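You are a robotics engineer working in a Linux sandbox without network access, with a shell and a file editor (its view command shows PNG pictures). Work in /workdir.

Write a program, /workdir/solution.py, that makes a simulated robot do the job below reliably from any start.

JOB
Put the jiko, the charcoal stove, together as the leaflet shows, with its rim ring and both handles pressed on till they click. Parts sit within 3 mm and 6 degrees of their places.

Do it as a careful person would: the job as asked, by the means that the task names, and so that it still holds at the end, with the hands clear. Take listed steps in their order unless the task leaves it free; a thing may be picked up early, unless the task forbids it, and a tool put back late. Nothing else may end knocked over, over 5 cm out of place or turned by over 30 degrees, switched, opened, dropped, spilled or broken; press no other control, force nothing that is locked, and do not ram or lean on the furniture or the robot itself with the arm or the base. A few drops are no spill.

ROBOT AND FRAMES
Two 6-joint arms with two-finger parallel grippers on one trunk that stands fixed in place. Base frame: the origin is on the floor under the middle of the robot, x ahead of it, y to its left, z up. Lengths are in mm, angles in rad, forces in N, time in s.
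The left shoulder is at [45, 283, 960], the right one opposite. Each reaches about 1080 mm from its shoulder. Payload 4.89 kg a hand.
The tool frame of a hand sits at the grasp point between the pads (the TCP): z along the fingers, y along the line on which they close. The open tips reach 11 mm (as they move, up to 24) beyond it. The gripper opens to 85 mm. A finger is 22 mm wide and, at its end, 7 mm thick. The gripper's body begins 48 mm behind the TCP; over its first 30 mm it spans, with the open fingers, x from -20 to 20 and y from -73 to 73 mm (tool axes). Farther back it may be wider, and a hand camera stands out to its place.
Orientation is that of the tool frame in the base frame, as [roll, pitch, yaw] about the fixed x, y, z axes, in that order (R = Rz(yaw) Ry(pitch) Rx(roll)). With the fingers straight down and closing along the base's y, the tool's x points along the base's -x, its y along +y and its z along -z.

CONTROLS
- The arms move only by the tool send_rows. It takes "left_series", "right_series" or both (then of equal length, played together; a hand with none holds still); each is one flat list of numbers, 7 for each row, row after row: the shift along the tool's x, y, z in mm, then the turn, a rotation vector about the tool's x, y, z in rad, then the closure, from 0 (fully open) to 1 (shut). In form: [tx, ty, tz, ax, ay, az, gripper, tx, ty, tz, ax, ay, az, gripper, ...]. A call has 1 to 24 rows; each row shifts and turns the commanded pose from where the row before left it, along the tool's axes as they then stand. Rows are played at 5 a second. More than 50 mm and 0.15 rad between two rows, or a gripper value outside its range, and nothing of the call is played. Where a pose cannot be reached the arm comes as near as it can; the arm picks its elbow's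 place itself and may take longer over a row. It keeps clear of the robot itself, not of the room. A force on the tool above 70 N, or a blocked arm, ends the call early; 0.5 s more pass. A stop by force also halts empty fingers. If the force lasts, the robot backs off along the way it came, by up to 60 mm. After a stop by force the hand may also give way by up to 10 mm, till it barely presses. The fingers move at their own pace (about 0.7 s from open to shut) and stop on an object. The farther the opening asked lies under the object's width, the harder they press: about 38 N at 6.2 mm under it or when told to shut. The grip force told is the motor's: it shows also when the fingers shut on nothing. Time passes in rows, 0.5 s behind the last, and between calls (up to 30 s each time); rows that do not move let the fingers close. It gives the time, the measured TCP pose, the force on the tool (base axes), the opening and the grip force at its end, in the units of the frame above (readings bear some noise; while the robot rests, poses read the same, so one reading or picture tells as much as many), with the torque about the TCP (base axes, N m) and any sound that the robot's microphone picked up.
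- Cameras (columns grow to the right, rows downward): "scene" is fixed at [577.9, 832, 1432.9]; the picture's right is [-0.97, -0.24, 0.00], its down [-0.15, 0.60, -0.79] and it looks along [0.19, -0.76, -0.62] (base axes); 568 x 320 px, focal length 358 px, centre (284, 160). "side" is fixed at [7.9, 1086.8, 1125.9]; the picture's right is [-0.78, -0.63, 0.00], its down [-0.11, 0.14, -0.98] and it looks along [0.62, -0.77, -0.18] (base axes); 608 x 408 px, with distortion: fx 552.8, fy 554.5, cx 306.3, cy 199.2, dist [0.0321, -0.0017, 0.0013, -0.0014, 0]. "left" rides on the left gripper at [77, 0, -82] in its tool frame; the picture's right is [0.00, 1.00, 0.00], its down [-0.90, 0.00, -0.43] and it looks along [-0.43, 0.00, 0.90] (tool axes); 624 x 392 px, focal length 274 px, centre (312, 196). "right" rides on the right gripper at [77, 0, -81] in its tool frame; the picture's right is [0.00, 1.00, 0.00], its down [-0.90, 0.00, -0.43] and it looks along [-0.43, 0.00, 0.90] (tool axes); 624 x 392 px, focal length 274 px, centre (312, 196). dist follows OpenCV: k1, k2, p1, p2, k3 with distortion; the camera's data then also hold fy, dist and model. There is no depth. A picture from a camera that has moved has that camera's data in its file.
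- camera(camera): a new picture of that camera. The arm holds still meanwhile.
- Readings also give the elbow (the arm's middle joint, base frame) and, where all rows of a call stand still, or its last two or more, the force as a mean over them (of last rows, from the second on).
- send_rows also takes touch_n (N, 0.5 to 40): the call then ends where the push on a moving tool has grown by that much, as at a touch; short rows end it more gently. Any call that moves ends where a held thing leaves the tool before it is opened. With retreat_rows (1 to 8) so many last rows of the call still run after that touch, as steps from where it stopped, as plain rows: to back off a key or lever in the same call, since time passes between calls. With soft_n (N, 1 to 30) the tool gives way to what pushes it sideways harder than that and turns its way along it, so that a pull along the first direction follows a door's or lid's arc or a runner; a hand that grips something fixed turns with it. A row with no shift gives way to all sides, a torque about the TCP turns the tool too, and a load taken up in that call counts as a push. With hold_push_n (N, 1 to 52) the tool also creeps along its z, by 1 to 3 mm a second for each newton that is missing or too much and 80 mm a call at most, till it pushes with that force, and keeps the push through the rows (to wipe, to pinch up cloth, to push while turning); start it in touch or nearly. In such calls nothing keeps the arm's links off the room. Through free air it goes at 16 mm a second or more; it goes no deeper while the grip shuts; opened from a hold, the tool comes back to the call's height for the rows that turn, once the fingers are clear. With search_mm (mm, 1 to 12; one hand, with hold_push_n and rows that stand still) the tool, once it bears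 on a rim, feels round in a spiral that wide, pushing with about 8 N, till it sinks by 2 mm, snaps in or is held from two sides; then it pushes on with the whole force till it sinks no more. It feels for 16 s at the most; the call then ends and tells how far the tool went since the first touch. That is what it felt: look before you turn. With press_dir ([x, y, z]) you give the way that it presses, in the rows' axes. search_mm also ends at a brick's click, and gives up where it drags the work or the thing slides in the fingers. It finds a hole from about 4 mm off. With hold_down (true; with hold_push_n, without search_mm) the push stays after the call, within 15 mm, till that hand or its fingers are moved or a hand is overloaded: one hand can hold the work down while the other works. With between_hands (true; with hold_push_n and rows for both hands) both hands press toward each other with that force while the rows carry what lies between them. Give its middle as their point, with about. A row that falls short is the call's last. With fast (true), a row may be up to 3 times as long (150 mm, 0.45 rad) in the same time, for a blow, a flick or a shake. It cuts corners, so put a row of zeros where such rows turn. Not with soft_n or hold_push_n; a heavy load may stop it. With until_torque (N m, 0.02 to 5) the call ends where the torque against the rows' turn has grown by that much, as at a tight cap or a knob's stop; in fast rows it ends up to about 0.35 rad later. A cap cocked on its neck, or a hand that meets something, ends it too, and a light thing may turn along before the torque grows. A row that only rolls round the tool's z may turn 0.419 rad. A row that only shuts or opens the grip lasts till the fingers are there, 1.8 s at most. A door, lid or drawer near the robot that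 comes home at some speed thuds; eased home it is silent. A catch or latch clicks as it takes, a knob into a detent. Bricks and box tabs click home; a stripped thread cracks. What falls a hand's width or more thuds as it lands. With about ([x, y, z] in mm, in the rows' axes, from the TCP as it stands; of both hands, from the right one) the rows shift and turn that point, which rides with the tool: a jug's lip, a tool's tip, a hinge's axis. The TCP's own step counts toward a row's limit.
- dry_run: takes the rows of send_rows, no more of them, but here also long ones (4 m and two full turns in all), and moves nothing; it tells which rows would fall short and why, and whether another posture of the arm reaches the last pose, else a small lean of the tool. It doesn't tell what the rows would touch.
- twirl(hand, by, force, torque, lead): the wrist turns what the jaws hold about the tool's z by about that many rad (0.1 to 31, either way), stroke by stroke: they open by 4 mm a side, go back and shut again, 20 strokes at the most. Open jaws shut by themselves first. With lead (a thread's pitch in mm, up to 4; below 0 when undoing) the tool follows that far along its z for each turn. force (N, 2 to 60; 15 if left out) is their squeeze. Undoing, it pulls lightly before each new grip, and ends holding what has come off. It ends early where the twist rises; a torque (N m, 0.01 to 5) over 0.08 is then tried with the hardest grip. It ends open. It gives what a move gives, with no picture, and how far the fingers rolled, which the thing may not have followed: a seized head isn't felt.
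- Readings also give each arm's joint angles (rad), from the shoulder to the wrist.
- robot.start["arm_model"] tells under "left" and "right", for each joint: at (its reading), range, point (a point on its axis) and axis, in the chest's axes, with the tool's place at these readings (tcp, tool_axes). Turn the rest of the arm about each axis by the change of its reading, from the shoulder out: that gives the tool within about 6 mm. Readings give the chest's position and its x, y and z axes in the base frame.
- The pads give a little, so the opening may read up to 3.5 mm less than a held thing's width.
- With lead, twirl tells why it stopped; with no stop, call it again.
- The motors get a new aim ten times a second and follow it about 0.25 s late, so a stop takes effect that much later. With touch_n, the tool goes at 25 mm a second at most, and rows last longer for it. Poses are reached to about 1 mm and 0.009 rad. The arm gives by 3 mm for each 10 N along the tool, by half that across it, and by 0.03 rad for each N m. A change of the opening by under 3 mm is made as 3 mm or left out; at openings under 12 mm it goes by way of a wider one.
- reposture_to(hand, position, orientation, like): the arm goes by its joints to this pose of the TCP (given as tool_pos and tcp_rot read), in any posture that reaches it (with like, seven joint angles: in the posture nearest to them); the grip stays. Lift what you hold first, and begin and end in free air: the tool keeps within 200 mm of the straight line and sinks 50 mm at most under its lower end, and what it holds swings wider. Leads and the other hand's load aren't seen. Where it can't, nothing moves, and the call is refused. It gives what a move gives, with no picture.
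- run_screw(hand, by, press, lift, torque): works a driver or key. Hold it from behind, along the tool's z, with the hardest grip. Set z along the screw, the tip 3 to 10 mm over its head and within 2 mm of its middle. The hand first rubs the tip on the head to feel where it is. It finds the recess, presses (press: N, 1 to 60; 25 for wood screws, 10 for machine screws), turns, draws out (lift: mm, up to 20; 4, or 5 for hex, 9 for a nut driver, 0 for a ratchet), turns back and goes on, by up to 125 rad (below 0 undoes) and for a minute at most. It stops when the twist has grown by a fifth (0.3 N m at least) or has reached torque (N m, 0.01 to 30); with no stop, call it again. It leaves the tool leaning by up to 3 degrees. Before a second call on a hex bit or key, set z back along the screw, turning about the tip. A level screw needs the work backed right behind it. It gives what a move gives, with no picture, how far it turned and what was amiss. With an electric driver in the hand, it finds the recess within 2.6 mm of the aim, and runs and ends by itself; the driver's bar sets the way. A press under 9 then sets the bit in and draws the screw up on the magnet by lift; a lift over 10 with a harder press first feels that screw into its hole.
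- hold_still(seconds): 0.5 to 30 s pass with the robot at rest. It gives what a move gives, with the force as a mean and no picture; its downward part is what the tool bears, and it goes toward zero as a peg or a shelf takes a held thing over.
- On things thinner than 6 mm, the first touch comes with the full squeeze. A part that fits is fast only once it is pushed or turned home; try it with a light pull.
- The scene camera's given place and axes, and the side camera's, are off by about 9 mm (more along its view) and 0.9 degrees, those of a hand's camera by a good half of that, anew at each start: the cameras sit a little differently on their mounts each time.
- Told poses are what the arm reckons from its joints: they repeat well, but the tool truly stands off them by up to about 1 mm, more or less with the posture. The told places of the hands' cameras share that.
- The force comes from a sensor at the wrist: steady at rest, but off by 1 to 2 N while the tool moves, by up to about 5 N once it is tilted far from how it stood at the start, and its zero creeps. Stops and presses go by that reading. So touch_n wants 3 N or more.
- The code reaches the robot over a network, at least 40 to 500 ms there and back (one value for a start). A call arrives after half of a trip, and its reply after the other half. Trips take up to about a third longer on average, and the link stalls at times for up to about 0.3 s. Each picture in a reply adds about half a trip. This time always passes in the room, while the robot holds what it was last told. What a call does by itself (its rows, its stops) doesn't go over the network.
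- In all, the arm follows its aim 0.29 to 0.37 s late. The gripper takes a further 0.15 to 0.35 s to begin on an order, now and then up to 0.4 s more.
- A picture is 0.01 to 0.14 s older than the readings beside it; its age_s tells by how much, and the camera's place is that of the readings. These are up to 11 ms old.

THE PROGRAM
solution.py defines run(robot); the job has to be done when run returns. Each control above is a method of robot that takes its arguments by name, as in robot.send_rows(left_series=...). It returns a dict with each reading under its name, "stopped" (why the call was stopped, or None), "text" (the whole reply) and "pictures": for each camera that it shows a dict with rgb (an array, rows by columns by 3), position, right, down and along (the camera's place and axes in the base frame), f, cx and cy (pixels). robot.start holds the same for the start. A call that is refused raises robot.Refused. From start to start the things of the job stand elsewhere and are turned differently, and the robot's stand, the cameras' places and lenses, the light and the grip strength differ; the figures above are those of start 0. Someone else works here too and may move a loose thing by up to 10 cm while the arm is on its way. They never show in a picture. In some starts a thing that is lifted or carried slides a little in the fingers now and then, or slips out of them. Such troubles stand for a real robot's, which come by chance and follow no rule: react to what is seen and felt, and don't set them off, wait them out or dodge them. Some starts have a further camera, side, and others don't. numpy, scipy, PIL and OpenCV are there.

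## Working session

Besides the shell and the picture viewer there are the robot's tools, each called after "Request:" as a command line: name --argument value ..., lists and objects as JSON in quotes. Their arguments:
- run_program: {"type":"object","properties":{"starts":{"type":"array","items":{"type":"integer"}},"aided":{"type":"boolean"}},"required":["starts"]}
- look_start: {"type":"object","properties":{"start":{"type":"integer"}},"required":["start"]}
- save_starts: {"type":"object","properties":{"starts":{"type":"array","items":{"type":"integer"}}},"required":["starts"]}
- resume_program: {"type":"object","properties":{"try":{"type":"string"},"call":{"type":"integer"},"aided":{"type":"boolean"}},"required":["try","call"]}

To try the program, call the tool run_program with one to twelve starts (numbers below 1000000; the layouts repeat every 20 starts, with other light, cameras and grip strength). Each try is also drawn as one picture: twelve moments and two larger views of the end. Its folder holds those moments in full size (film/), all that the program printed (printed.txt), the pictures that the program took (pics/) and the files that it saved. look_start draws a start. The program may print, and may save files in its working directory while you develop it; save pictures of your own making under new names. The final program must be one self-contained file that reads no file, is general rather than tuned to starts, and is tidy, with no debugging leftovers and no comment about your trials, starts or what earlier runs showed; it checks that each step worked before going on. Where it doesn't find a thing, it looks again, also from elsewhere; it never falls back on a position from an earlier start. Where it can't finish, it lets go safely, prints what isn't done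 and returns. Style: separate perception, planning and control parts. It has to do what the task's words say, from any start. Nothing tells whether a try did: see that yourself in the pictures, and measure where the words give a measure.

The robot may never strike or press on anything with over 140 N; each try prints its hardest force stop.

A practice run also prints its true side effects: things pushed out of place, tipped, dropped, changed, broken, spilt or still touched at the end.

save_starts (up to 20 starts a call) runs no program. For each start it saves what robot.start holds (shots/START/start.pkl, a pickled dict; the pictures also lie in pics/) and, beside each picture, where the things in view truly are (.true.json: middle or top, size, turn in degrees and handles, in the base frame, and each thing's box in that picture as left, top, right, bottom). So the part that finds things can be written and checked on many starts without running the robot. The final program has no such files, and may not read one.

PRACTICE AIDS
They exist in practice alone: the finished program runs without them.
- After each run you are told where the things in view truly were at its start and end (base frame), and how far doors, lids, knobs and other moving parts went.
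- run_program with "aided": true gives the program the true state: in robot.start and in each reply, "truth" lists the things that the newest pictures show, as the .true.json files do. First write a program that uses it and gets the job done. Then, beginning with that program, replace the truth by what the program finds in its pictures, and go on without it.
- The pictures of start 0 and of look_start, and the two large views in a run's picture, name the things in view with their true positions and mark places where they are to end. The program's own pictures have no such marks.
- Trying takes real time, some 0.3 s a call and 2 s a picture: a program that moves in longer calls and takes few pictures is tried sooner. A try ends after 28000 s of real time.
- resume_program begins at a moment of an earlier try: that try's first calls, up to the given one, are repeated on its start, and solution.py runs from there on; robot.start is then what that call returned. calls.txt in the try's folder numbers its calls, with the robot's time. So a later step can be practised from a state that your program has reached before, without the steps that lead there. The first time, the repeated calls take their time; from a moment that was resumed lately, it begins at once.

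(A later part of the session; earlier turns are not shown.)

```bash
cd /workdir && cat src/30_parts.py
```

```text
# =====================================================================================
# The parts: their shapes, their places on the stove and the ways to grip them
# =====================================================================================

# The body's frame: on its axis at table level, the mouth toward -y, the handles along x.
REST_SOCKETS = [turn(Z, azimuth) @ shift(111.0) for azimuth in (90, 210, 330)]
HANDLE_SOCKETS = [turn(Z, azimuth) @ shift(128.2) for azimuth in (0, 180)]
STANDING = turn(X, 90)  # stands an outline in x, y up into x, z
BOARD_THICKNESS = 9.0

BODY_SHAPE = Shape(
    Lathe([(0, 0), (95, 0), (70, 59.5), (93, 118), (90, 118), (67, 59.5), (0, 59.5)], tint="green"),
    Prism([rectangle(-30, 30, 0, 40), rectangle(-27.1, 27.1, 4.6, 37.5)], 70, 105, STANDING, "green"),
    box(-26.6, 26.6, -33.7, 33.7, 59.4, 59.6),
    *[sleeve((14.6, 14.6), (10.4, 10.4), 84.8, 107.7, place, "black") for place in REST_SOCKETS],
    *[box(-29, -7.3, -3.9, 3.9, 88, 99, place, "black") for place in REST_SOCKETS],
    *[sleeve((10.8, 26.6), (6.4, 23), 71.8, 94.7, place, "black") for place in HANDLE_SOCKETS],
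    *[box(-51, -5.4, -3.9, 3.9, 76.3, 87.4, place, "black") for place in HANDLE_SOCKETS])
PAN_SHAPE = Shape(
    Prism([rectangle(-25.8, 25.8, 0, 136), rectangle(-23.6, 23.6, 0.01, 134)], 1, 27, tint="mirror"),
    box(-23.6, 23.6, 0, 134, 1, 3, tint="steel"),
    box(-33, 33, -3, 0, 0, 38, tint="black"),
    box(-6.3, 6.3, -30, -3, 7.5, 29, tint="wood"))
LINER_SHAPE = Shape(Lathe([(75.3, 75), (87.5, 75), (64, 0), (40, 0), (40, 11.6), (55.7, 11.6)], tint="clay"))
GRATE_SHAPE = Shape(Lathe([(0, 0), (53, 0), (53, 5.7), (7, 5.7), (7, 30), (0, 30)], tint="black"))
RING_SHAPE = Shape(Lathe([(73.5, 28), (97.5, 28), (97.5, 0), (94.5, 0), (94.5, 25), (73.5, 25)], tint="steel"))
REST_SHAPE = Shape(Prism([[(-4, 0), (4, 0), (4, 65), (-56, 65), (-56, 50.6), (-4, 50.6)]], -4, 4, STANDING, "black"))
HANDLE_SHAPE = Shape(
    rod(10, -39.5, 39.5, STANDING, "wood"),
    box(-3.9, 3.9, -13.1, 13.1, -30, -9, tint="steel"),
    box(-1.7, 1.7, -10.3, 10.3, -52, -30, tint="steel"))
LINER_BOARD_SHAPE = Shape(
    box(-140, 140, -160, 160, 0, BOARD_THICKNESS, tint="board"),
    *[sleeve((13, 30), (6.4, 23), BOARD_THICKNESS, 33, shift(x, -105), "board") for x in (30, 95)])
RIM_BOARD_SHAPE = Shape(
    box(-135, 135, -160, 160, 0, BOARD_THICKNESS, tint="board"),
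    *[sleeve((17, 17), (10.4, 10.4), BOARD_THICKNESS, 33, shift(x, -120), "board") for x in (-57, 30, 117)])


STANDOFF = 60.0  # how far before a grip the hand stops for a last look
HOVER = 40.0  # how high over the way in a part is brought before it is measured


class Grip:
    """A way to hold a part or, with no width, to press on it with the shut finger tips.

    contact: a frame between the pads, turned like the tool; beyond: how far the tips reach past it;
    cost: how much worse it is than the best grip; for_seating: whether the part may be put in place so.
    """

    def __init__(self, contact, width, beyond, cost, for_seating):
        self.point, self.width, self.cost, self.for_seating = contact[:3, 3], width, cost, for_seating
        self.tool = contact @ shift(z=beyond - finger_reach(width))  # in the part's frame
        self.opening = min(width + 16, FULL_OPENING) if width else 0.0

    def is_filled(self, width):
        """Whether shut fingers that read this width can still hold the part."""
        return width > self.width - min(4.5, 0.8 * self.width)

    def approach(self):
        """Tool poses in the part's frame, from the grip back to where the hand stands off."""
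        return self.tool @ np.array([shift(z=-back) for back in (0, 14, 32, STANDOFF)])


def grips(point, fingers, closing, width, beyond, leans, cost=0.0, for_seating=True, places=(np.eye(4),)):
    """Grips at a point, repeated at each of the places, leaning about the closing line, the camera on either side."""
    contact = frame(point, fingers, np.cross(closing, fingers))
    return [Grip(place @ contact @ turn(Y, lean) @ turn(Z, flip), width, beyond, cost + min(abs(lean), 60) / 40, for_seating)
            for place in places for lean in leans for flip in (0, 180)]


def around(axis, step, start=0, end=360):
    return [turn(axis, degrees) for degrees in np.arange(start, end, step)]


ANY_LEAN = range(-180, 180, 15)
SOME_LEAN = (0, -15, 15, -30, 30)
BODY_GRIPS = grips((87.5, 0, 107.8), (-0.366, 0, -0.93), (0.93, 0, -0.366), 3, 11, SOME_LEAN, places=around(Z, 10))
PAN_GRIPS = [
    *grips((0, -18, 19), -Z, X, 12.6, 8, ANY_LEAN),
    *grips((0, -18, 18), Y, Z, 21.5, 5, range(-90, 91, 15), 2, False),
    *grips((0, 0, 14), -Z, X, 51.6, 7, ANY_LEAN, 0, False, [shift(y=45), shift(y=90)]),
    *grips((0, 0, 14), Y, Z, 26, 20, (-90, 90), 2, False, [shift(y=60)])]
LINER_GRIPS = [
    *grips((77.2, 0, 61.6), (-0.299, 0, -0.954), (0.954, 0, -0.299), 14, 15, SOME_LEAN, places=around(Z, 20)),
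    *grips((53.5, 0, 5), Z, X, 28, 6, SOME_LEAN, 2, False, around(Z, 30))]
GRATE_GRIPS = [
    *grips((0, 0, 19), -Z, Y, 14, 8, (0, -12, 12, -24, 24), places=around(Z, 30)),
    *grips((42, 0, 2.85), -X, Z, 5.7, 11, SOME_LEAN, 2, False, around(Z, 30))]
RING_GRIPS = [
    *grips((85.5, 0, 24), -Z, X, 24, 6, (0, -12, 12, -24, 24), places=around(Z, 20)),
    *grips((96, 0, 8), Z, X, 3, 12, SOME_LEAN, 2, False, around(Z, 30))]
REST_GRIPS = [
    *grips((-1, 0, 56), -Z, Y, 8, 9, ANY_LEAN),
    *grips((-7, 0, 59), -Z, Y, 8, 6, ANY_LEAN, 0.5),
    *grips((-42, 0, 58), -Z, Y, 8, 6, ANY_LEAN, 2, False),
    *grips((0, 0, 14), -Z, Y, 8, 6, ANY_LEAN, 2, False),
    *grips((0, 0, 57.8), X, Z, 14.4, 2.5, (-90, 90), 1, False, [shift(-22), shift(-44)]),
    *grips((0, 0, 0), Z, X, 8, 2.5, (-90, 90), 1, False, [shift(z=12), shift(z=32)])]
HANDLE_GRIPS = [
    *grips((0, 0, 0), -Z, Y, 79, 3, ANY_LEAN, 1),
    *[grip for along in (0, -12, 12, -27, 27) for roll in range(-180, 180, 15)
      for grip in grips((0, along, 0), -Z, X, 20, 7.5, SOME_LEAN + (-45, 45), abs(along) / 10 + min(abs(roll), 45) / 30,
                        abs(roll) <= 30, [turn(Y, roll)])],
    *grips((0, 0, -24), -Z, Y, 26, 3.5, (-105, -90, -75, 75, 90, 105), 0, False)]
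RING_PRESSES = grips((85.5, 0, 28), -Z, Y, 0, 0, (0, -12, 12, -24, 24), places=[
    place @ about((85.5, 0, 28), turn(X, sway)) for place in around(Z, 15) for sway in (0, -15, 15)])
HANDLE_PRESSES = grips((0, 0, 10), -Z, X, 0, 0, (0, -10, 10, -20, 20), places=around(Z, 45))


class Kind:
    """What is known of a sort of thing.

    resting: the ways it can lie, each kept as a pose over the surface that bears it;
    turns: changes of pose that only its smaller features give away; twins: those that only its edges do;
    is_round: whether turning it about its z changes nothing; tilt: how far it may lean out of a way of lying.
    """

    def __init__(self, name, shape, resting, ways_to_grip=(), turns=(), twins=(), is_round=False, tilt=10.0):
        self.name, self.shape, self.grips = name, shape, ways_to_grip
        self.turns, self.twins, self.is_round, self.tilt = turns, twins, is_round, tilt
        self.resting = [shift(z=-apply(way, shape.skin(4)[0])[:, 2].min()) @ way for way in resting]


UPRIGHT, OVER = np.eye(4), turn(X, 180)
BODY = Kind("body", BODY_SHAPE, [UPRIGHT], BODY_GRIPS, turns=around(Z, 10, 10), twins=around(Z, 60, 60), tilt=0.3)
PAN = Kind("ash pan", PAN_SHAPE, around(Y, 90), PAN_GRIPS, turns=[about((0, 68, 14), turn(Z, 180))],
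           twins=[about((0, 68, 17), change) for change in around(Y, 90, 90)])
LINER = Kind("clay liner", LINER_SHAPE, [UPRIGHT, OVER, turn(X, 72.5)], LINER_GRIPS, is_round=True)
GRATE = Kind("grate", GRATE_SHAPE, [UPRIGHT, turn(X, 152)], GRATE_GRIPS, twins=[about((0, 0, 3), OVER)], is_round=True)
RING = Kind("rim ring", RING_SHAPE, [UPRIGHT, OVER], RING_GRIPS, twins=[about((0, 0, 14), OVER)], is_round=True)
REST = Kind("pot rest", REST_SHAPE, [UPRIGHT, turn(X, 90), turn(X, -90)], REST_GRIPS,
            twins=[about((-26, 0, 58), turn(Z, 180)), about((-1, 0, 60), turn((1, 0, 1), 180))])
HANDLE = Kind("handle", HANDLE_SHAPE, [turn(Y, a) for a in (0, 50, 81)], HANDLE_GRIPS, turns=around(Y, 15, 15))
BOARDS = [Kind(name, shape, [UPRIGHT], tilt=0.3)
          for name, shape in (("liner board", LINER_BOARD_SHAPE), ("rim board", RIM_BOARD_SHAPE))]


class Seat:
    """A part's place on the stove.

    poses: the part's poses there, all equally right, in the body's frame; way: the direction in which it goes in;
    entry: how far before its place its tip (a point of the part) meets the opening;
    short: how far before its place the fingers may have to let go of it; lift: how high it goes in over its place;
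    presses: ways to press it till it clicks, and hands: how many of them that takes.
    """

    def __init__(self, kind, poses, entry, tip, way=-Z, short=0.0, lift=0.0, presses=(), hands=0):
        self.kind, self.poses, self.entry, self.tip, self.way = kind, np.array(poses), entry, np.array(tip, float), way
        self.short, self.lift, self.presses, self.hands = short, lift, presses, hands

    def before(self, distance, above=0.0):
        """The shift from the place back along the way in."""
        return pose((self.lift + above) * Z - distance * self.way)

    def stations(self):
        """The shifts at which the part passes on its way in: high over the entry, before it, half in and let go."""
        return np.array([self.before(self.entry + 10, HOVER), self.before(self.entry + 10),
                         self.before((self.entry + self.short) / 2), self.before(self.short)])

    def error(self, relative):
        """How far (mm, degrees) a pose in the body's frame is from this place."""
        middle = self.kind.shape.middle
        if self.kind.is_round:
            degrees = angle_between(relative[:3, 2], Z)
        else:
            degrees = min(gap(relative, place)[1] for place in self.poses)
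        return np.linalg.norm(apply(relative, middle) - apply(self.poses[0], middle)), degrees


SEATS = [  # in the leaflet's order
    Seat(PAN, [shift(0, -105, 3.7)], 136, (0, 136, 27), way=Y, lift=3.0),
    Seat(LINER, shift(z=59.5) @ around(Z, 15), 40, (0, 0, 12), short=17),
    Seat(GRATE, shift(z=71.4) @ around(Z, 15), 25, (0, 0, 6)),
    Seat(RING, shift(z=110) @ around(Z, 15), 8, (0, 0, 28), short=6, presses=RING_PRESSES, hands=2),
    *[Seat(REST, [socket @ shift(z=87.3)], 20.5, (0, 0, 0)) for socket in REST_SOCKETS],
    *[Seat(HANDLE, socket @ shift(z=124.7) @ around(Z, 180), 22, (0, 0, -52), short=3, presses=HANDLE_PRESSES, hands=1)
      for socket in HANDLE_SOCKETS]]


class Thing:
    """One thing of some kind, where it is believed to be."""

    def __init__(self, kind, place):
        self.kind, self.pose = kind, place
        self.seat = None  # set once it is on the stove
        self.clicked = False

    @property
    def middle(self):
        return apply(self.pose, self.kind.shape.middle)

    def points(self, count=40):
        points = self.kind.shape.skin(self.kind.shape.radius / 9)[0]
        return apply(self.pose, points[::max(1, len(points) // count)])
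```

```bash
cd /workdir && cat src/40_perception.py
```

```text
# =====================================================================================
# Perception: colours, searching for a thing, fitting its edges
# =====================================================================================

# Mean and spread of each material's redness, blueness and brightness, relative to the table top.
TINTS = {"table": ((0.0, 0.01, 0.0), (0.03, 0.035, 0.25)),
         "board": ((0.173, -0.46, 0.15), (0.025, 0.06, 0.3)),
         "wood": ((0.307, -0.55, -0.15), (0.032, 0.13, 0.3)),
         "clay": ((0.6, -0.49, -0.35), (0.06, 0.09, 0.33)),
         "green": ((-0.55, -0.42, -0.62), (0.14, 0.08, 0.27)),
         "steel": ((0.18, -0.09, 0.15), (0.025, 0.08, 0.35)),
         "black": ((0.2, -0.17, -1.0), (0.06, 0.09, 0.33))}
ANY_TINT, OUTSIDE = -1, -2
TINT_NUMBERS = {name: number for number, name in enumerate(TINTS)}
RECOGNISED, SURE = 0.5, 0.72  # likenesses at which a thing counts as seen, and as seen beyond doubt


def tint_numbers(shape):
    """The tint of each solid of a shape, then OUTSIDE (for a ray that hits none)."""
    return np.array([TINT_NUMBERS.get(solid.tint, ANY_TINT) for solid in shape.solids] + [OUTSIDE])


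def unblocked(blockers, eye, points, slack=3.0):
    """Which points can be seen from the eye past the blockers, each a (shape, pose)."""
    reach = np.linalg.norm(points - eye, axis=1)
    rays = (points - eye) / reach[:, None]
    free = np.ones(len(points), bool)
    for shape, place in blockers:
        free &= shape.cast(apply(inv(place), eye), rays @ place[:3, :3])[0] > reach - slack
    return free


class Picture:
    """A picture from a hand's camera, with where the robot stood when it was taken."""

    def __init__(self, photo, arm, arms):
        self.arm, self.tool, self.opening = arm, arm.pose, arm.width
        self.focal, self.centre = float(photo["f"]), np.array([photo["cx"], photo["cy"]]) - 0.5
        self.rgb = np.ascontiguousarray(photo["rgb"], np.uint8)
        if photo.get("dist") is not None:
            lens = [np.array([[self.focal, 0, self.centre[0]], [0, fy, self.centre[1]], [0, 0, 1]])
                    for fy in (photo.get("fy", self.focal), self.focal)]
            self.rgb = cv2.undistort(self.rgb, lens[0], np.array(photo["dist"], float), None, lens[1])
        self.size = np.array(self.rgb.shape[1::-1])
        self.robot = [(fingers_shape(round(arm.width)), arm.pose)]
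        self.robot += [placed for other in arms if other is not arm for placed in other.shapes()]
        self.nudge = np.eye(4)  # how far the camera truly was from where the arm reckoned

    @property
    def camera(self):
        return self.tool @ self.arm.mount @ self.nudge

    def shades(self):
        return np.sqrt(self.rgb.astype(np.float32) + 4) * 16

    def tints(self):
        """For each tint and pixel, the chance (0 to 255) that the pixel shows it."""
        red, green, blue = np.log((cv2.GaussianBlur(self.rgb.astype(np.float32), (3, 3), 0.6) + 6)
                                  / np.float32(self.arm.table_colour + 6)).transpose(2, 0, 1)
        features = red - green + (blue - green) / 2, blue - green, (red + green + blue) / 3
        odds = np.array([1 / np.square(np.square(1 + sum(((f - m) / s) ** 2 for f, m, s in zip(features, mean, spread)) / 5))
                         / float(np.prod(spread)) for mean, spread in TINTS.values()])
        return (255 * odds / (odds.sum(axis=0) + 0.1)).astype(np.uint8)

    def project(self, points):
        """The pixels of points, as (columns, rows), and which of the points are in view."""
        back = inv(self.camera).astype(points.dtype)
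        q = (back[:3, :3] @ points.reshape(-1, 3).T + back[:3, 3:]).reshape(3, *points.shape[:-1])
        u, v = (q[i] / np.maximum(q[2], 1) * self.focal + float(self.centre[i]) for i in (0, 1))
        return (u, v), (q[2] > 20) & (u > 3) & (v > 3) & (u < self.size[0] - 4) & (v < self.size[1] - 4)

    def indices(self, pixels):
        """The places of pixels in the flattened picture."""
        u, v = (np.clip(along + 0.5, 0, float(size - 1)).astype(np.int32) for along, size in zip(pixels, self.size))
        return v * self.size[0] + u

    def chance(self, tint, pixels):
        return self.tints.take(tint * self.size.prod() + self.indices(pixels)) / np.float32(255)

    def cover(self, shapes):
        """A mask of the pixels that the shapes, each a (shape, pose), cover."""
        v, u = np.mgrid[2:self.size[1] + 5:5, 2:self.size[0] + 5:5]
        rays = np.stack([u - self.centre[0], v - self.centre[1], np.full(u.shape, self.focal)], axis=-1).reshape(-1, 3)
        covered = ~unblocked(shapes, self.camera[:3, 3], apply(self.camera, rays * 10)).reshape(u.shape)
        return cv2.resize(np.uint8(covered), None, fx=5, fy=5)[:self.size[1], :self.size[0]]


def table_colour(pictures, height):
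    """The colour of the blue-green table top in these pictures."""
    ground = np.array(list(itertools.product(range(550, 1000, 8), range(-650, 650, 8), [height])), float)
    colours = []
    for picture in pictures:
        pixels, seen = picture.project(ground)
        colours.append(cv2.blur(picture.rgb, (5, 5)).reshape(-1, 3)[picture.indices(pixels)[seen]])
    colours = np.concatenate(colours).astype(float)
    red, green, blue = colours.T
    blueness = np.where((blue > 0.8 * green) & (green > 35), (blue + green) / (2 * red + 1), 0)
    return np.median(colours[blueness > np.percentile(blueness, 95) - 0.14], axis=0)


class Outline:
    """The edges of a thing that a picture should show, matched to the edges that it does show."""

    def __init__(self, picture, thing, others):
        shape = thing.kind.shape
        eye = apply(inv(thing.pose), picture.camera[:3, 3])
        points, tangents = shape.edges(eye, int(np.clip(np.linalg.norm(eye - shape.middle) * 4 / picture.focal, 2, 7)))
        keep = picture.project(apply(thing.pose, points))[1]
        keep &= np.linalg.norm(np.cross(unit(points - eye), tangents), axis=1) > 0.2
        keep[keep] = unblocked([(shape, np.eye(4))], eye, points[keep], 0.5)
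        points, tangents = points[keep], tangents[keep]
        aside = unit(np.cross(points - eye, tangents)) * np.linalg.norm(points - eye, axis=1)[:, None] / picture.focal
        blockers = picture.robot + [(other.kind.shape, other.pose) for other in others if other is not thing]
        keep = unblocked(blockers, picture.camera[:3, 3], apply(thing.pose, np.concatenate(
            [points - 2 * aside, points + 2 * aside]))).reshape(2, -1).all(axis=0)
        self.picture, self.thing, self.points, self.tangents = picture, thing, points[keep], tangents[keep]
        self.sides = [tint_numbers(shape)[shape.cast(eye, unit(self.points + way * aside[keep] - eye))[1]] for way in (-1.2, 1.2)]
        self.is_crease = ((self.sides[0] == self.sides[1]) | (np.minimum(*self.sides) == ANY_TINT))

    def match(self, reach):
        """Per edge point: pixels to the matching edge, trust in it, and how the pixel moves with thing and camera."""
        picture = self.picture
        relative = inv(picture.camera) @ self.thing.pose
        q = apply(relative, self.points)
        normals = unit(np.cross(q, self.tangents @ relative[:3, :3].T)[:, :2])
        steps = np.arange(-reach - 2, reach + 2.01, 0.5)
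        lines = (q[:, :2] / q[:, 2:] * picture.focal + picture.centre)[:, None] + steps[:, None] * normals[:, None]
        along = normals[:, None, ::-1] * [1, -1]
        profile = sum(cv2.remap(picture.shades, np.float32(lines + k * along), None, cv2.INTER_CUBIC,
                                borderMode=cv2.BORDER_REPLICATE) for k in (-1.5, 0, 1.5)) / 3
        slope = np.linalg.norm(profile[:, 4:-2] - profile[:, 2:-4], axis=2)
        before, strength, after = slope[:, :-2], slope[:, 1:-1], slope[:, 2:]
        agreement = 1.0
        for own, facing, pixels in ((*self.sides, lines[:, :-8]), (*self.sides[::-1], lines[:, 8:])):
            tint = np.where(own == OUTSIDE, facing, own)[:, None]
            chance = picture.chance(np.maximum(tint, 0), (pixels[..., 0], pixels[..., 1]))
            agreement = agreement * np.where(tint < 0, 0.7, np.where(own[:, None] == OUTSIDE, 1 - chance, chance))
        score = np.minimum(strength, 28) * (0.25 + agreement) * np.exp(-(steps[4:-4] / reach) ** 2)
        score *= (strength > before) & (strength >= after)
        best = np.arange(len(q)), score.argmax(axis=1)
        a, b, c = before[best], strength[best], after[best]
        offset = steps[4:-4][best[1]] + np.clip(0.25 * (a - c) / np.minimum(a - 2 * b + c, -1e-6), -0.25, 0.25)
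        trust = np.clip((b - 4) / 12, 0, 1) * (0.4 + 0.6 * agreement[best]) * (score[best] > 0)
        pull = np.column_stack([normals, -(normals * q[:, :2]).sum(axis=1) / q[:, 2]]) * picture.focal / q[:, 2:]
        local = pull @ relative[:3, :3]
        return (offset, trust, np.hstack([local, np.cross(self.points - self.thing.kind.shape.middle, local)]),
                -np.hstack([pull, np.cross(q, pull)]))


def spread(mm, degrees, axes=np.eye(4)):
    """How unsure a pose is, as a matrix that turns six unit errors into a twist.

    The standard deviations, one number or one for each axis, hold along and about the given axes.
    """
    rotation, lever = axes[:3, :3], np.cross(axes[:3, 3], axes[:3, :3].T).T
    return np.block([[rotation, lever], [0 * rotation, rotation]]) * np.r_[
        np.broadcast_to(mm, 3), np.radians(np.broadcast_to(degrees, 3))]


def fit(doubts, pictures, others, reaches=(6, 4, 2.5, 2, 1.5), shake=None, mounts=()):
    """Moves things till their edges lie on those in the pictures.

    doubts: for each thing to move, the spread of its present pose; others: things that may hide them;
    shake: for some pictures, the spread of the camera's pose, if it is less sure than usual;
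    mounts: arms whose cameras' mounts are fitted too.
    """
    spreads = {**doubts, **{p: spread(0.5, 0.08) for p in pictures}, **(shake or {}), **{a: spread(5, 0.6) for a in mounts}}
    slots = {item: np.arange(6 * i, 6 * i + 6) for i, item in enumerate(spreads)}
    stiffness = block_diag(*[np.linalg.inv(s @ s.T) for s in spreads.values()])
    moved = np.zeros(len(stiffness))
    for picture in pictures:
        picture.nudge = np.eye(4)
    for number, reach in enumerate(reaches):
        if number in (0, len(reaches) // 2):
            outlines = [Outline(picture, thing, [*others, *doubts]) for picture in pictures for thing in doubts]
        terms = []
        for outline in (o for o in outlines if len(o.points) > 3):
            offset, trust, by_thing, by_camera = outline.match(reach)
            items = [(outline.thing, by_thing), (outline.picture, by_camera), (outline.picture.arm, by_camera)]
            items = [(slots[item], rate) for item, rate in items if item in slots]
            terms.append((offset, trust * np.where(outline.is_crease, 0.5, 1),
                          np.concatenate([s for s, _ in items]), np.hstack([rate for _, rate in items])))
        step = np.zeros(len(moved))
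        for scale in reach * np.array([1, 0.7, 0.5, 0.4, 0.35, 0.35]):
            matrix, vector = stiffness.copy(), -stiffness @ moved
            for offset, trust, slot, rate in terms:
                weighted = rate.T * (2 * trust / (1 + ((offset - rate @ step[slot]) / scale) ** 2) ** 2)
                matrix[np.ix_(slot, slot)] += weighted @ rate
                vector[slot] += weighted @ offset
            step = np.linalg.solve(matrix, vector)
        moved += step
        for thing in doubts:
            thing.pose = thing.pose @ about(thing.kind.shape.middle, twist(step[slots[thing]]))
        for picture in pictures:
            picture.nudge = picture.nudge @ twist(step[slots[picture]])
        for arm in mounts:
            arm.mount = arm.mount @ twist(step[slots[arm]])


def likeness(thing, pictures, others):
    """How well the pictures show the thing where it is believed to be.

    Gives a share, from 0 (not at all) to 1, and the support: by how much the edges seen outweigh those missed.
    """
    shape = thing.kind.shape
    points, normals, which = shape.skin(shape.radius / 14)
    tints = tint_numbers(shape)[which]
    points, normals = apply(thing.pose, points), normals @ thing.pose[:3, :3].T
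    blockers = [(shape, thing.pose)] + [(other.kind.shape, other.pose) for other in others if other is not thing]
    edges, colours, support = np.array([0.0, 4.0]), np.array([0.0, 1.0]), 0.0
    for picture in pictures:
        outline = Outline(picture, thing, others)
        if len(outline.points) <= 3:
            continue
        offset, trust = outline.match(2.5)[:2]
        met = (np.abs(offset) < 1) & (trust > 0.1)
        edges += met[~outline.is_crease].sum(), (~outline.is_crease).sum()
        support += (met * np.sqrt(trust) * (1 - offset ** 2 / 2) - np.where(outline.is_crease, 0.25, 0.4)).sum()
        eye = picture.camera[:3, 3]
        pixels, seen = picture.project(points)
        facing = (unit(eye - points) * normals).sum(axis=1)
        seen &= (facing > 0.1) & (tints >= 0)
        seen[seen] = unblocked(blockers + picture.robot, eye, points[seen], 1.0)
        colours += picture.chance(np.maximum(tints, 0), pixels)[seen] @ facing[seen], facing[seen].sum()
    return edges[0] / edges[1] * min(1.0, 1.5 * colours[0] / colours[1]), support


def overlap(a, b):
    """Whether two things would take up much of the same room."""
    if a.kind is b.kind:
        return np.linalg.norm(a.middle - b.middle) < 0.4 * a.kind.shape.radius
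    if {a.kind, b.kind} == {BODY, PAN}:  # the pan's room is no part of the body's shape
        return False
    return (b.kind.shape.distance(apply(inv(b.pose), a.points(300))) < -4).mean() > 0.1


class Search:
    """Finds things by their colours in several pictures, passing over what is known to be there.

    table: the height that nothing lies under; top: if given, the outline outside which nothing is looked at.
    """

    def __init__(self, pictures, known, table, top=None):
        self.pictures, self.known, self.table = pictures, [], table
        self.open = [np.ones(picture.rgb.shape[:2], bool) if top is None else
                     cv2.erode(picture.cover([(Shape(top), shift(z=table))]), np.ones((5, 5))) > 0 for picture in pictures]
        for mask, picture in zip(self.open, pictures):
            mask &= cv2.dilate(picture.cover(picture.robot), np.ones((5, 5))) == 0
        self.dice = np.random.default_rng(0)
        self.pass_over(known)

    def pass_over(self, things):
        self.known += things
        shapes = [(thing.kind.shape, thing.pose) for thing in things if thing.kind not in BOARDS]
        for mask, picture in zip(self.open, self.pictures if shapes else ()):
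            mask &= cv2.dilate(picture.cover(shapes), np.ones((5, 5))) == 0

    def evidence(self, tint, points):
        """The chance that the points have the tint, going by the pictures that show them."""
        points, total, views = np.float32(points), np.float32(0), np.float32(0.5)
        for mask, picture in zip(self.open, self.pictures):
            pixels, seen = picture.project(points)
            seen &= mask.take(picture.indices(pixels))
            total, views = total + seen * picture.chance(tint, pixels), views + seen
        return total / views

    def top_view(self, tint, grid, height):
        return self.evidence(tint, np.insert(grid, 2, height, axis=-1))

    def patches(self, tint, height, joining):
        """The wide level patches of a tint, each as points; gaps of up to `joining` mm don't part them."""
        grid = np.stack(np.meshgrid(np.arange(300.0, 1150, 4), np.arange(-900.0, 900, 4), indexing="ij"), axis=-1)
        tinted = cv2.morphologyEx(np.uint8(self.top_view(TINT_NUMBERS[tint], grid, height) > 0.45), cv2.MORPH_OPEN, np.ones((3, 3)))
        labels = cv2.connectedComponents(cv2.dilate(tinted, np.ones((joining // 4 + 1,) * 2)))[1]
        sizes = np.bincount(labels.ravel(), tinted.ravel())
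        return [np.float32(grid[(labels == label) & (tinted > 0)]) for label in np.flatnonzero(sizes > 400)]

    def table_top(self):
        """The outline of the table top within the arms' reach."""
        hull = cv2.convexHull(np.concatenate(self.patches("table", self.table, 0)))
        return cv2.approxPolyDP(hull, 5, True)[:, 0].astype(float)

    def boards(self, shake):
        """The boards on which the parts are laid out."""
        rectangles = [cv2.minAreaRect(patch) for patch in self.patches("board", self.table + BOARD_THICKNESS, 60)]
        tries = [max((self.judge(kind, shift(*centre, self.table) @ turn(Z, yaw) @ twin, spread(4, (0.3, 0.3, 3)), shake)
                      for kind in BOARDS for twin in around(Z, 90)), key=first) for centre, _, yaw in rectangles]
        return [best for best in tries if best[1] > RECOGNISED]

    def probes(self, shape, count, way=UPRIGHT, lowest=-1.1):
        """Points just under the surface and their tints; even small patches of a tint get a good share.

        Surfaces that face down by more than `lowest`, with the shape lying this way, are left out.
        """
        points, normals, which = shape.skin(shape.radius / 18)
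        tints = tint_numbers(shape)[which]
        usable = (tints >= 0) & (normals @ way[2, :3] > lowest)
        share = usable / np.sqrt(np.bincount(tints + 1)[tints + 1])
        chosen = np.random.default_rng(0).choice(len(points), count, p=share / share.sum())
        return points[chosen] - 0.8 * normals[chosen], tints[chosen]

    def sweep(self, kind, area, floors):
        """Poses of the kind lying on one of the floors, its middle inside the area (a polygon), the likeliest first."""
        cell = float(np.clip(kind.shape.radius / 14, 3.5, 8))
        rim = int(kind.shape.radius / cell) + 2
        xs, ys = (np.arange(low - rim * cell, high + rim * cell, cell) for low, high in zip(area.min(axis=0), area.max(axis=0)))
        grid = np.stack(np.meshgrid(xs, ys, indexing="ij"), axis=-1)
        inner = grid[rim:-rim, rim:-rim]
        view = functools.cache(lambda tint, level: self.top_view(tint, grid, self.table + level * 2 * cell) ** 2)
        best, choice, ways = np.full(inner.shape[:2], -np.inf), np.zeros(inner.shape[:2], int), []
        for way, floor in itertools.product(kind.resting, floors):
            points, tints = self.probes(kind.shape, 70, way, -0.3)
            for yaw in ([0] if kind.is_round and abs(way[2, 2]) > 0.99 else range(0, 360, 12)):
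                place = turn(Z, yaw) @ way
                ways.append(shift(*-apply(place, kind.shape.middle)[:2], floor) @ place)
                total = np.zeros(best.shape, np.float32)
                for (x, y, z), tint in zip(apply(ways[-1], points), tints):
                    i, j = rim + round(x / cell), rim + round(y / cell)
                    total += view(tint, round((z - self.table) / (2 * cell)))[i:i + len(best), j:j + best.shape[1]]
                choice[total > best] = len(ways) - 1
                best = np.maximum(best, total)
        best[~Prism([area], 0, 1).encloses(inner.reshape(-1, 2)).reshape(best.shape)] = -np.inf
        while best.max() > 0.06 * len(points):
            peak = np.unravel_index(best.argmax(), best.shape)
            yield shift(*inner[peak]) @ ways[choice[peak]]
            best[np.linalg.norm(inner - inner[peak], axis=-1) < 0.8 * kind.shape.radius] = -np.inf

    def polish(self, kind, place, doubt, turns=()):
        """The pose near this one whose colours fit best, found by varying the best tries again and again."""
        points, tints = self.probes(kind.shape, 150)
        centred_on = pose(kind.shape.middle)

        def merit(poses):
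            p = apply_each(poses, points)
            return self.evidence(tints, p).sum(axis=1) - np.maximum(self.table - 2 - p[..., 2].min(axis=1), 0)

        variants = np.array([np.eye(4), *turns])
        parents, count = place @ variants, 120
        for generation in range(10):
            steps = self.dice.normal(size=(count, 6)) @ doubt.T * self.dice.uniform(0.1, 1, (count, 1)) * 0.85 ** generation
            changes = np.tile(np.eye(4), (count, 1, 1))
            changes[:, :3, 3], changes[:, :3, :3] = steps[:, :3], Rotation.from_rotvec(steps[:, 3:]).as_matrix()
            children = parents[self.dice.integers(len(parents), size=count)] @ centred_on @ changes @ inv(centred_on)
            children = np.concatenate([parents, children, parents[0] @ variants])
            parents = children[np.argsort(-merit(children))[:8]]
        return parents[0]

    def judge(self, kind, place, doubt, shake=None):
        """Fits a thing to the pictures from this pose on. Gives its support, its likeness and the thing."""
        thing = Thing(kind, place)
        pictures = [picture for picture in self.pictures if picture.project(thing.points())[1].mean() > 0.2]
        fit({thing: doubt}, pictures, self.known, (6, 4, 2.5, 1.5),
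            shake=None if shake is None else dict.fromkeys(pictures, shake))
        if thing.points(300)[:, 2].min() < self.table - 6 or any(overlap(thing, other) for other in self.known):
            return -np.inf, 0.0, thing
        return *likeness(thing, pictures, self.known)[::-1], thing

    def identify(self, kind, place, doubt, shake=None):
        """Judges the pose near this one that has the best colours, and its twins; gives the best of them."""
        best = self.judge(kind, self.polish(kind, place, doubt, kind.turns), doubt, shake)
        twins = [self.judge(kind, best[2].pose @ twin, doubt, shake) for twin in (UPRIGHT, *kind.twins) if best[1] > 0.25]
        return max([best, *twins], key=first)

    def find(self, kind, area, floors, count=1, guesses=(), shake=None):
        """Up to `count` things of this kind that the pictures show well, each with its support and likeness."""
        found = []
        doubt = spread((6, 6, min(6, 5 * kind.tilt) + np.ptp(floors) / 12), (kind.tilt, kind.tilt, 10))
        for place in itertools.chain(guesses, itertools.islice(self.sweep(kind, area, floors), count + 4)):
            best = self.identify(kind, place, doubt, shake)
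            rivals = [other for other in found if overlap(best[2], other[2])]
            if best[1] > RECOGNISED and all(best[0] > other[0] for other in rivals):
                found = sorted([best, *(other for other in found if other not in rivals)], key=first, reverse=True)[:count]
            if len(found) == count and all(share > SURE for _, share, _ in found):
                break
        return found
```

```bash
cd /workdir && cat src/45_world.py
```

```text
class World:
    """What is believed about the table and the things on it, and how pictures change that belief."""

    def __init__(self, arms):
        self.arms, self.things, self.body = arms, [], None
        self.table = 760.0  # the height of a usual table, till the body shows the true one
        self.top = Prism([rectangle(450, 1100, -750, 750)], -1, 0)  # its outline
        self.far = 1000.0  # things that are no part of the job may stand beyond this x

    def other(self, arm):
        return self.arms[arm is self.arms[0]]

    def besides(self, *things):
        return [thing for thing in self.things if thing not in things]

    def loose(self, kind):
        return [thing for thing in self.things if thing.kind is kind and thing.seat is None]

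    def seated(self):
        return [thing for thing in self.things if thing.seat is not None]

    def occupant(self, seat):
        return next((thing for thing in self.things if thing.seat is seat), None)

    def error(self, thing):
        """How far (mm, degrees) a part is from its place on the stove."""
        return thing.seat.error(inv(self.body.pose) @ thing.pose)

    def margin(self, points):
        """How far inside the table's outline the points are."""
        return -self.top.outline_distance(np.reshape(points, (-1, 3))[:, :2])

    def area(self, near=None, reach=150.0):
        """Where things may lie: on the table, this side of the far limit and, if asked, near a point."""
        low, high = self.top.low[:2], np.array([self.far + 40, self.top.high[1]])
        if near is not None:
            near = np.clip(near[:2], low, high)
            low, high = np.maximum(low, near - reach), np.minimum(high, near + reach)
        window = np.float32(rectangle(low[0], high[0], low[1], high[1]))
        return cv2.intersectConvexConvex(np.float32(self.top.a), window)[1][:, 0].astype(float)

    def floors(self):
        """The heights at which a part may lie: on the table or on a board."""
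        return self.table + np.array([1, BOARD_THICKNESS])

    def move(self, thing, place):
        """Puts a thing at this pose. The body stays level on the table and takes along all that is on it."""
        if thing is self.body:
            place = shift(*place[:2, 3], self.table) @ turn(Z, bearing(place[:3, 0]))
            for part in self.seated():
                part.pose = place @ inv(thing.pose) @ part.pose
        thing.pose = place
        for arm in self.arms:
            if arm.load is thing:
                arm.grip.tool = inv(place) @ arm.pose

    def read_scene(self, pictures):
        """From the first pictures: the table, where the cameras sit on the hands, and the things."""
        for arm in self.arms:
            arm.table_colour = table_colour([picture for picture in pictures if picture.arm is arm], self.table)
        shake = spread(3, 0.3)
        search = Search(pictures, [], self.table - 60)
        self.add(search, search.find(BODY, self.area(), self.table + np.arange(-50, 51, 25), shake=shake))
        if not self.things:
            return
        self.body = self.things[0]
        self.calibrate(pictures)
        self.top = Prism([Search(pictures, [], self.table).table_top()], -1, 0)
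        search = Search(pictures, self.things, self.table, self.top)
        self.far = max(self.far, self.body.pose[0, 3] + 120)
        for kind in (LINER, GRATE, RING):
            self.add(search, search.find(kind, self.area(), [self.table + 5], shake=shake))
        self.add(search, search.boards(shake))
        self.calibrate(pictures)
        self.look_for((PAN, REST, HANDLE), pictures)

    def add(self, search, found):
        things = [thing for _, _, thing in found]
        self.things += things
        search.pass_over(things)

    def calibrate(self, pictures):
        fit({thing: spread(8, 2) for thing in self.things}, pictures, [], (10, 7, 5, 3, 2, 1.5), mounts=self.arms)
        self.table = self.body.pose[2, 3]
        self.move(self.body, self.body.pose)

    def look_for(self, kinds, pictures, near=None, reach=150.0):
        """Adds the parts of these kinds that are missing, where the pictures show them."""
        search = Search(pictures, self.things, self.table, self.top)
        for kind in kinds:
            missing = sum(seat.kind is kind for seat in SEATS) - sum(thing.kind is kind for thing in self.things)
            self.add(search, search.find(kind, self.area(near, reach), self.floors(), missing) if missing else [])

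    def locate(self, thing, pictures):
        """Measures a loose part anew, weighing the other ways in which it might lie. Tells whether it was seen."""
        search = Search(pictures, self.besides(thing), self.table)
        doubt = spread(4, 6)
        tries = [search.judge(thing.kind, thing.pose, doubt), search.identify(thing.kind, thing.pose, doubt)]
        if max(tries, key=first)[1] < SURE:
            tries += search.find(thing.kind, self.area(thing.middle), self.floors())
        return self.accept(thing, tries)

    def locate_body(self, pictures):
        """Searches for the body, with all that is on it, round its last place. Tells whether it was seen."""
        stove = [self.body, *self.seated()]
        shape = Shape(*[solid.moved(inv(self.body.pose) @ thing.pose) for thing in stove for solid in thing.kind.shape.solids])
        kind = Kind("stove", shape, [UPRIGHT], turns=BODY.turns, twins=BODY.twins, tilt=BODY.tilt)
        search = Search(pictures, self.besides(*stove), self.table)
        return self.accept(self.body, search.find(kind, self.area(self.body.middle), [self.table], guesses=[self.body.pose]))

    def accept(self, thing, tries):
        _, share, best = max(tries, key=first, default=(0, 0, None))
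        if share > RECOGNISED:
            self.move(thing, best.pose)
        return share > RECOGNISED

    def doubt(self, thing):
        """How a thing may have moved unseen: the body along the table, a held part between the pads."""
        if thing is self.body:
            return spread((2, 2, 0.7), (0.15, 0.15, 1.5))
        for arm in self.arms:
            if arm.load is thing:
                return spread((2.5, 0.8, 2.5), (1.5, 5, 1.5), pose(-thing.kind.shape.middle) @ arm.grip.tool)
        return spread(2.5, 3)

    def track(self, thing, pictures):
        """Follows a thing from where it was believed to be. Tells whether it was seen."""
        search = Search(pictures, self.besides(thing), self.table)
        doubt, shake = self.doubt(thing), spread(1, 0.15)
        tries = [search.judge(thing.kind, thing.pose, doubt, shake)]
        if tries[0][1] < SURE:
            tries.append(search.judge(thing.kind, search.polish(thing.kind, thing.pose, 3 * doubt), doubt, shake))
        return self.accept(thing, tries)

    def refine(self, things, pictures):
        """Measures things finely against each other, as the hand that took the first picture has to meet them."""
        copies = {Thing(thing.kind, thing.pose): self.doubt(thing) for thing in things}
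        shake = {**dict.fromkeys(pictures, spread(1.2, 0.2)), pictures[0]: spread(0.1, 0.03)}
        fit(copies, pictures, self.besides(*things), (4, 2.5, 2, 1.5), shake)
        for thing, measured in zip(things, copies):
            self.move(thing, measured.pose)
```

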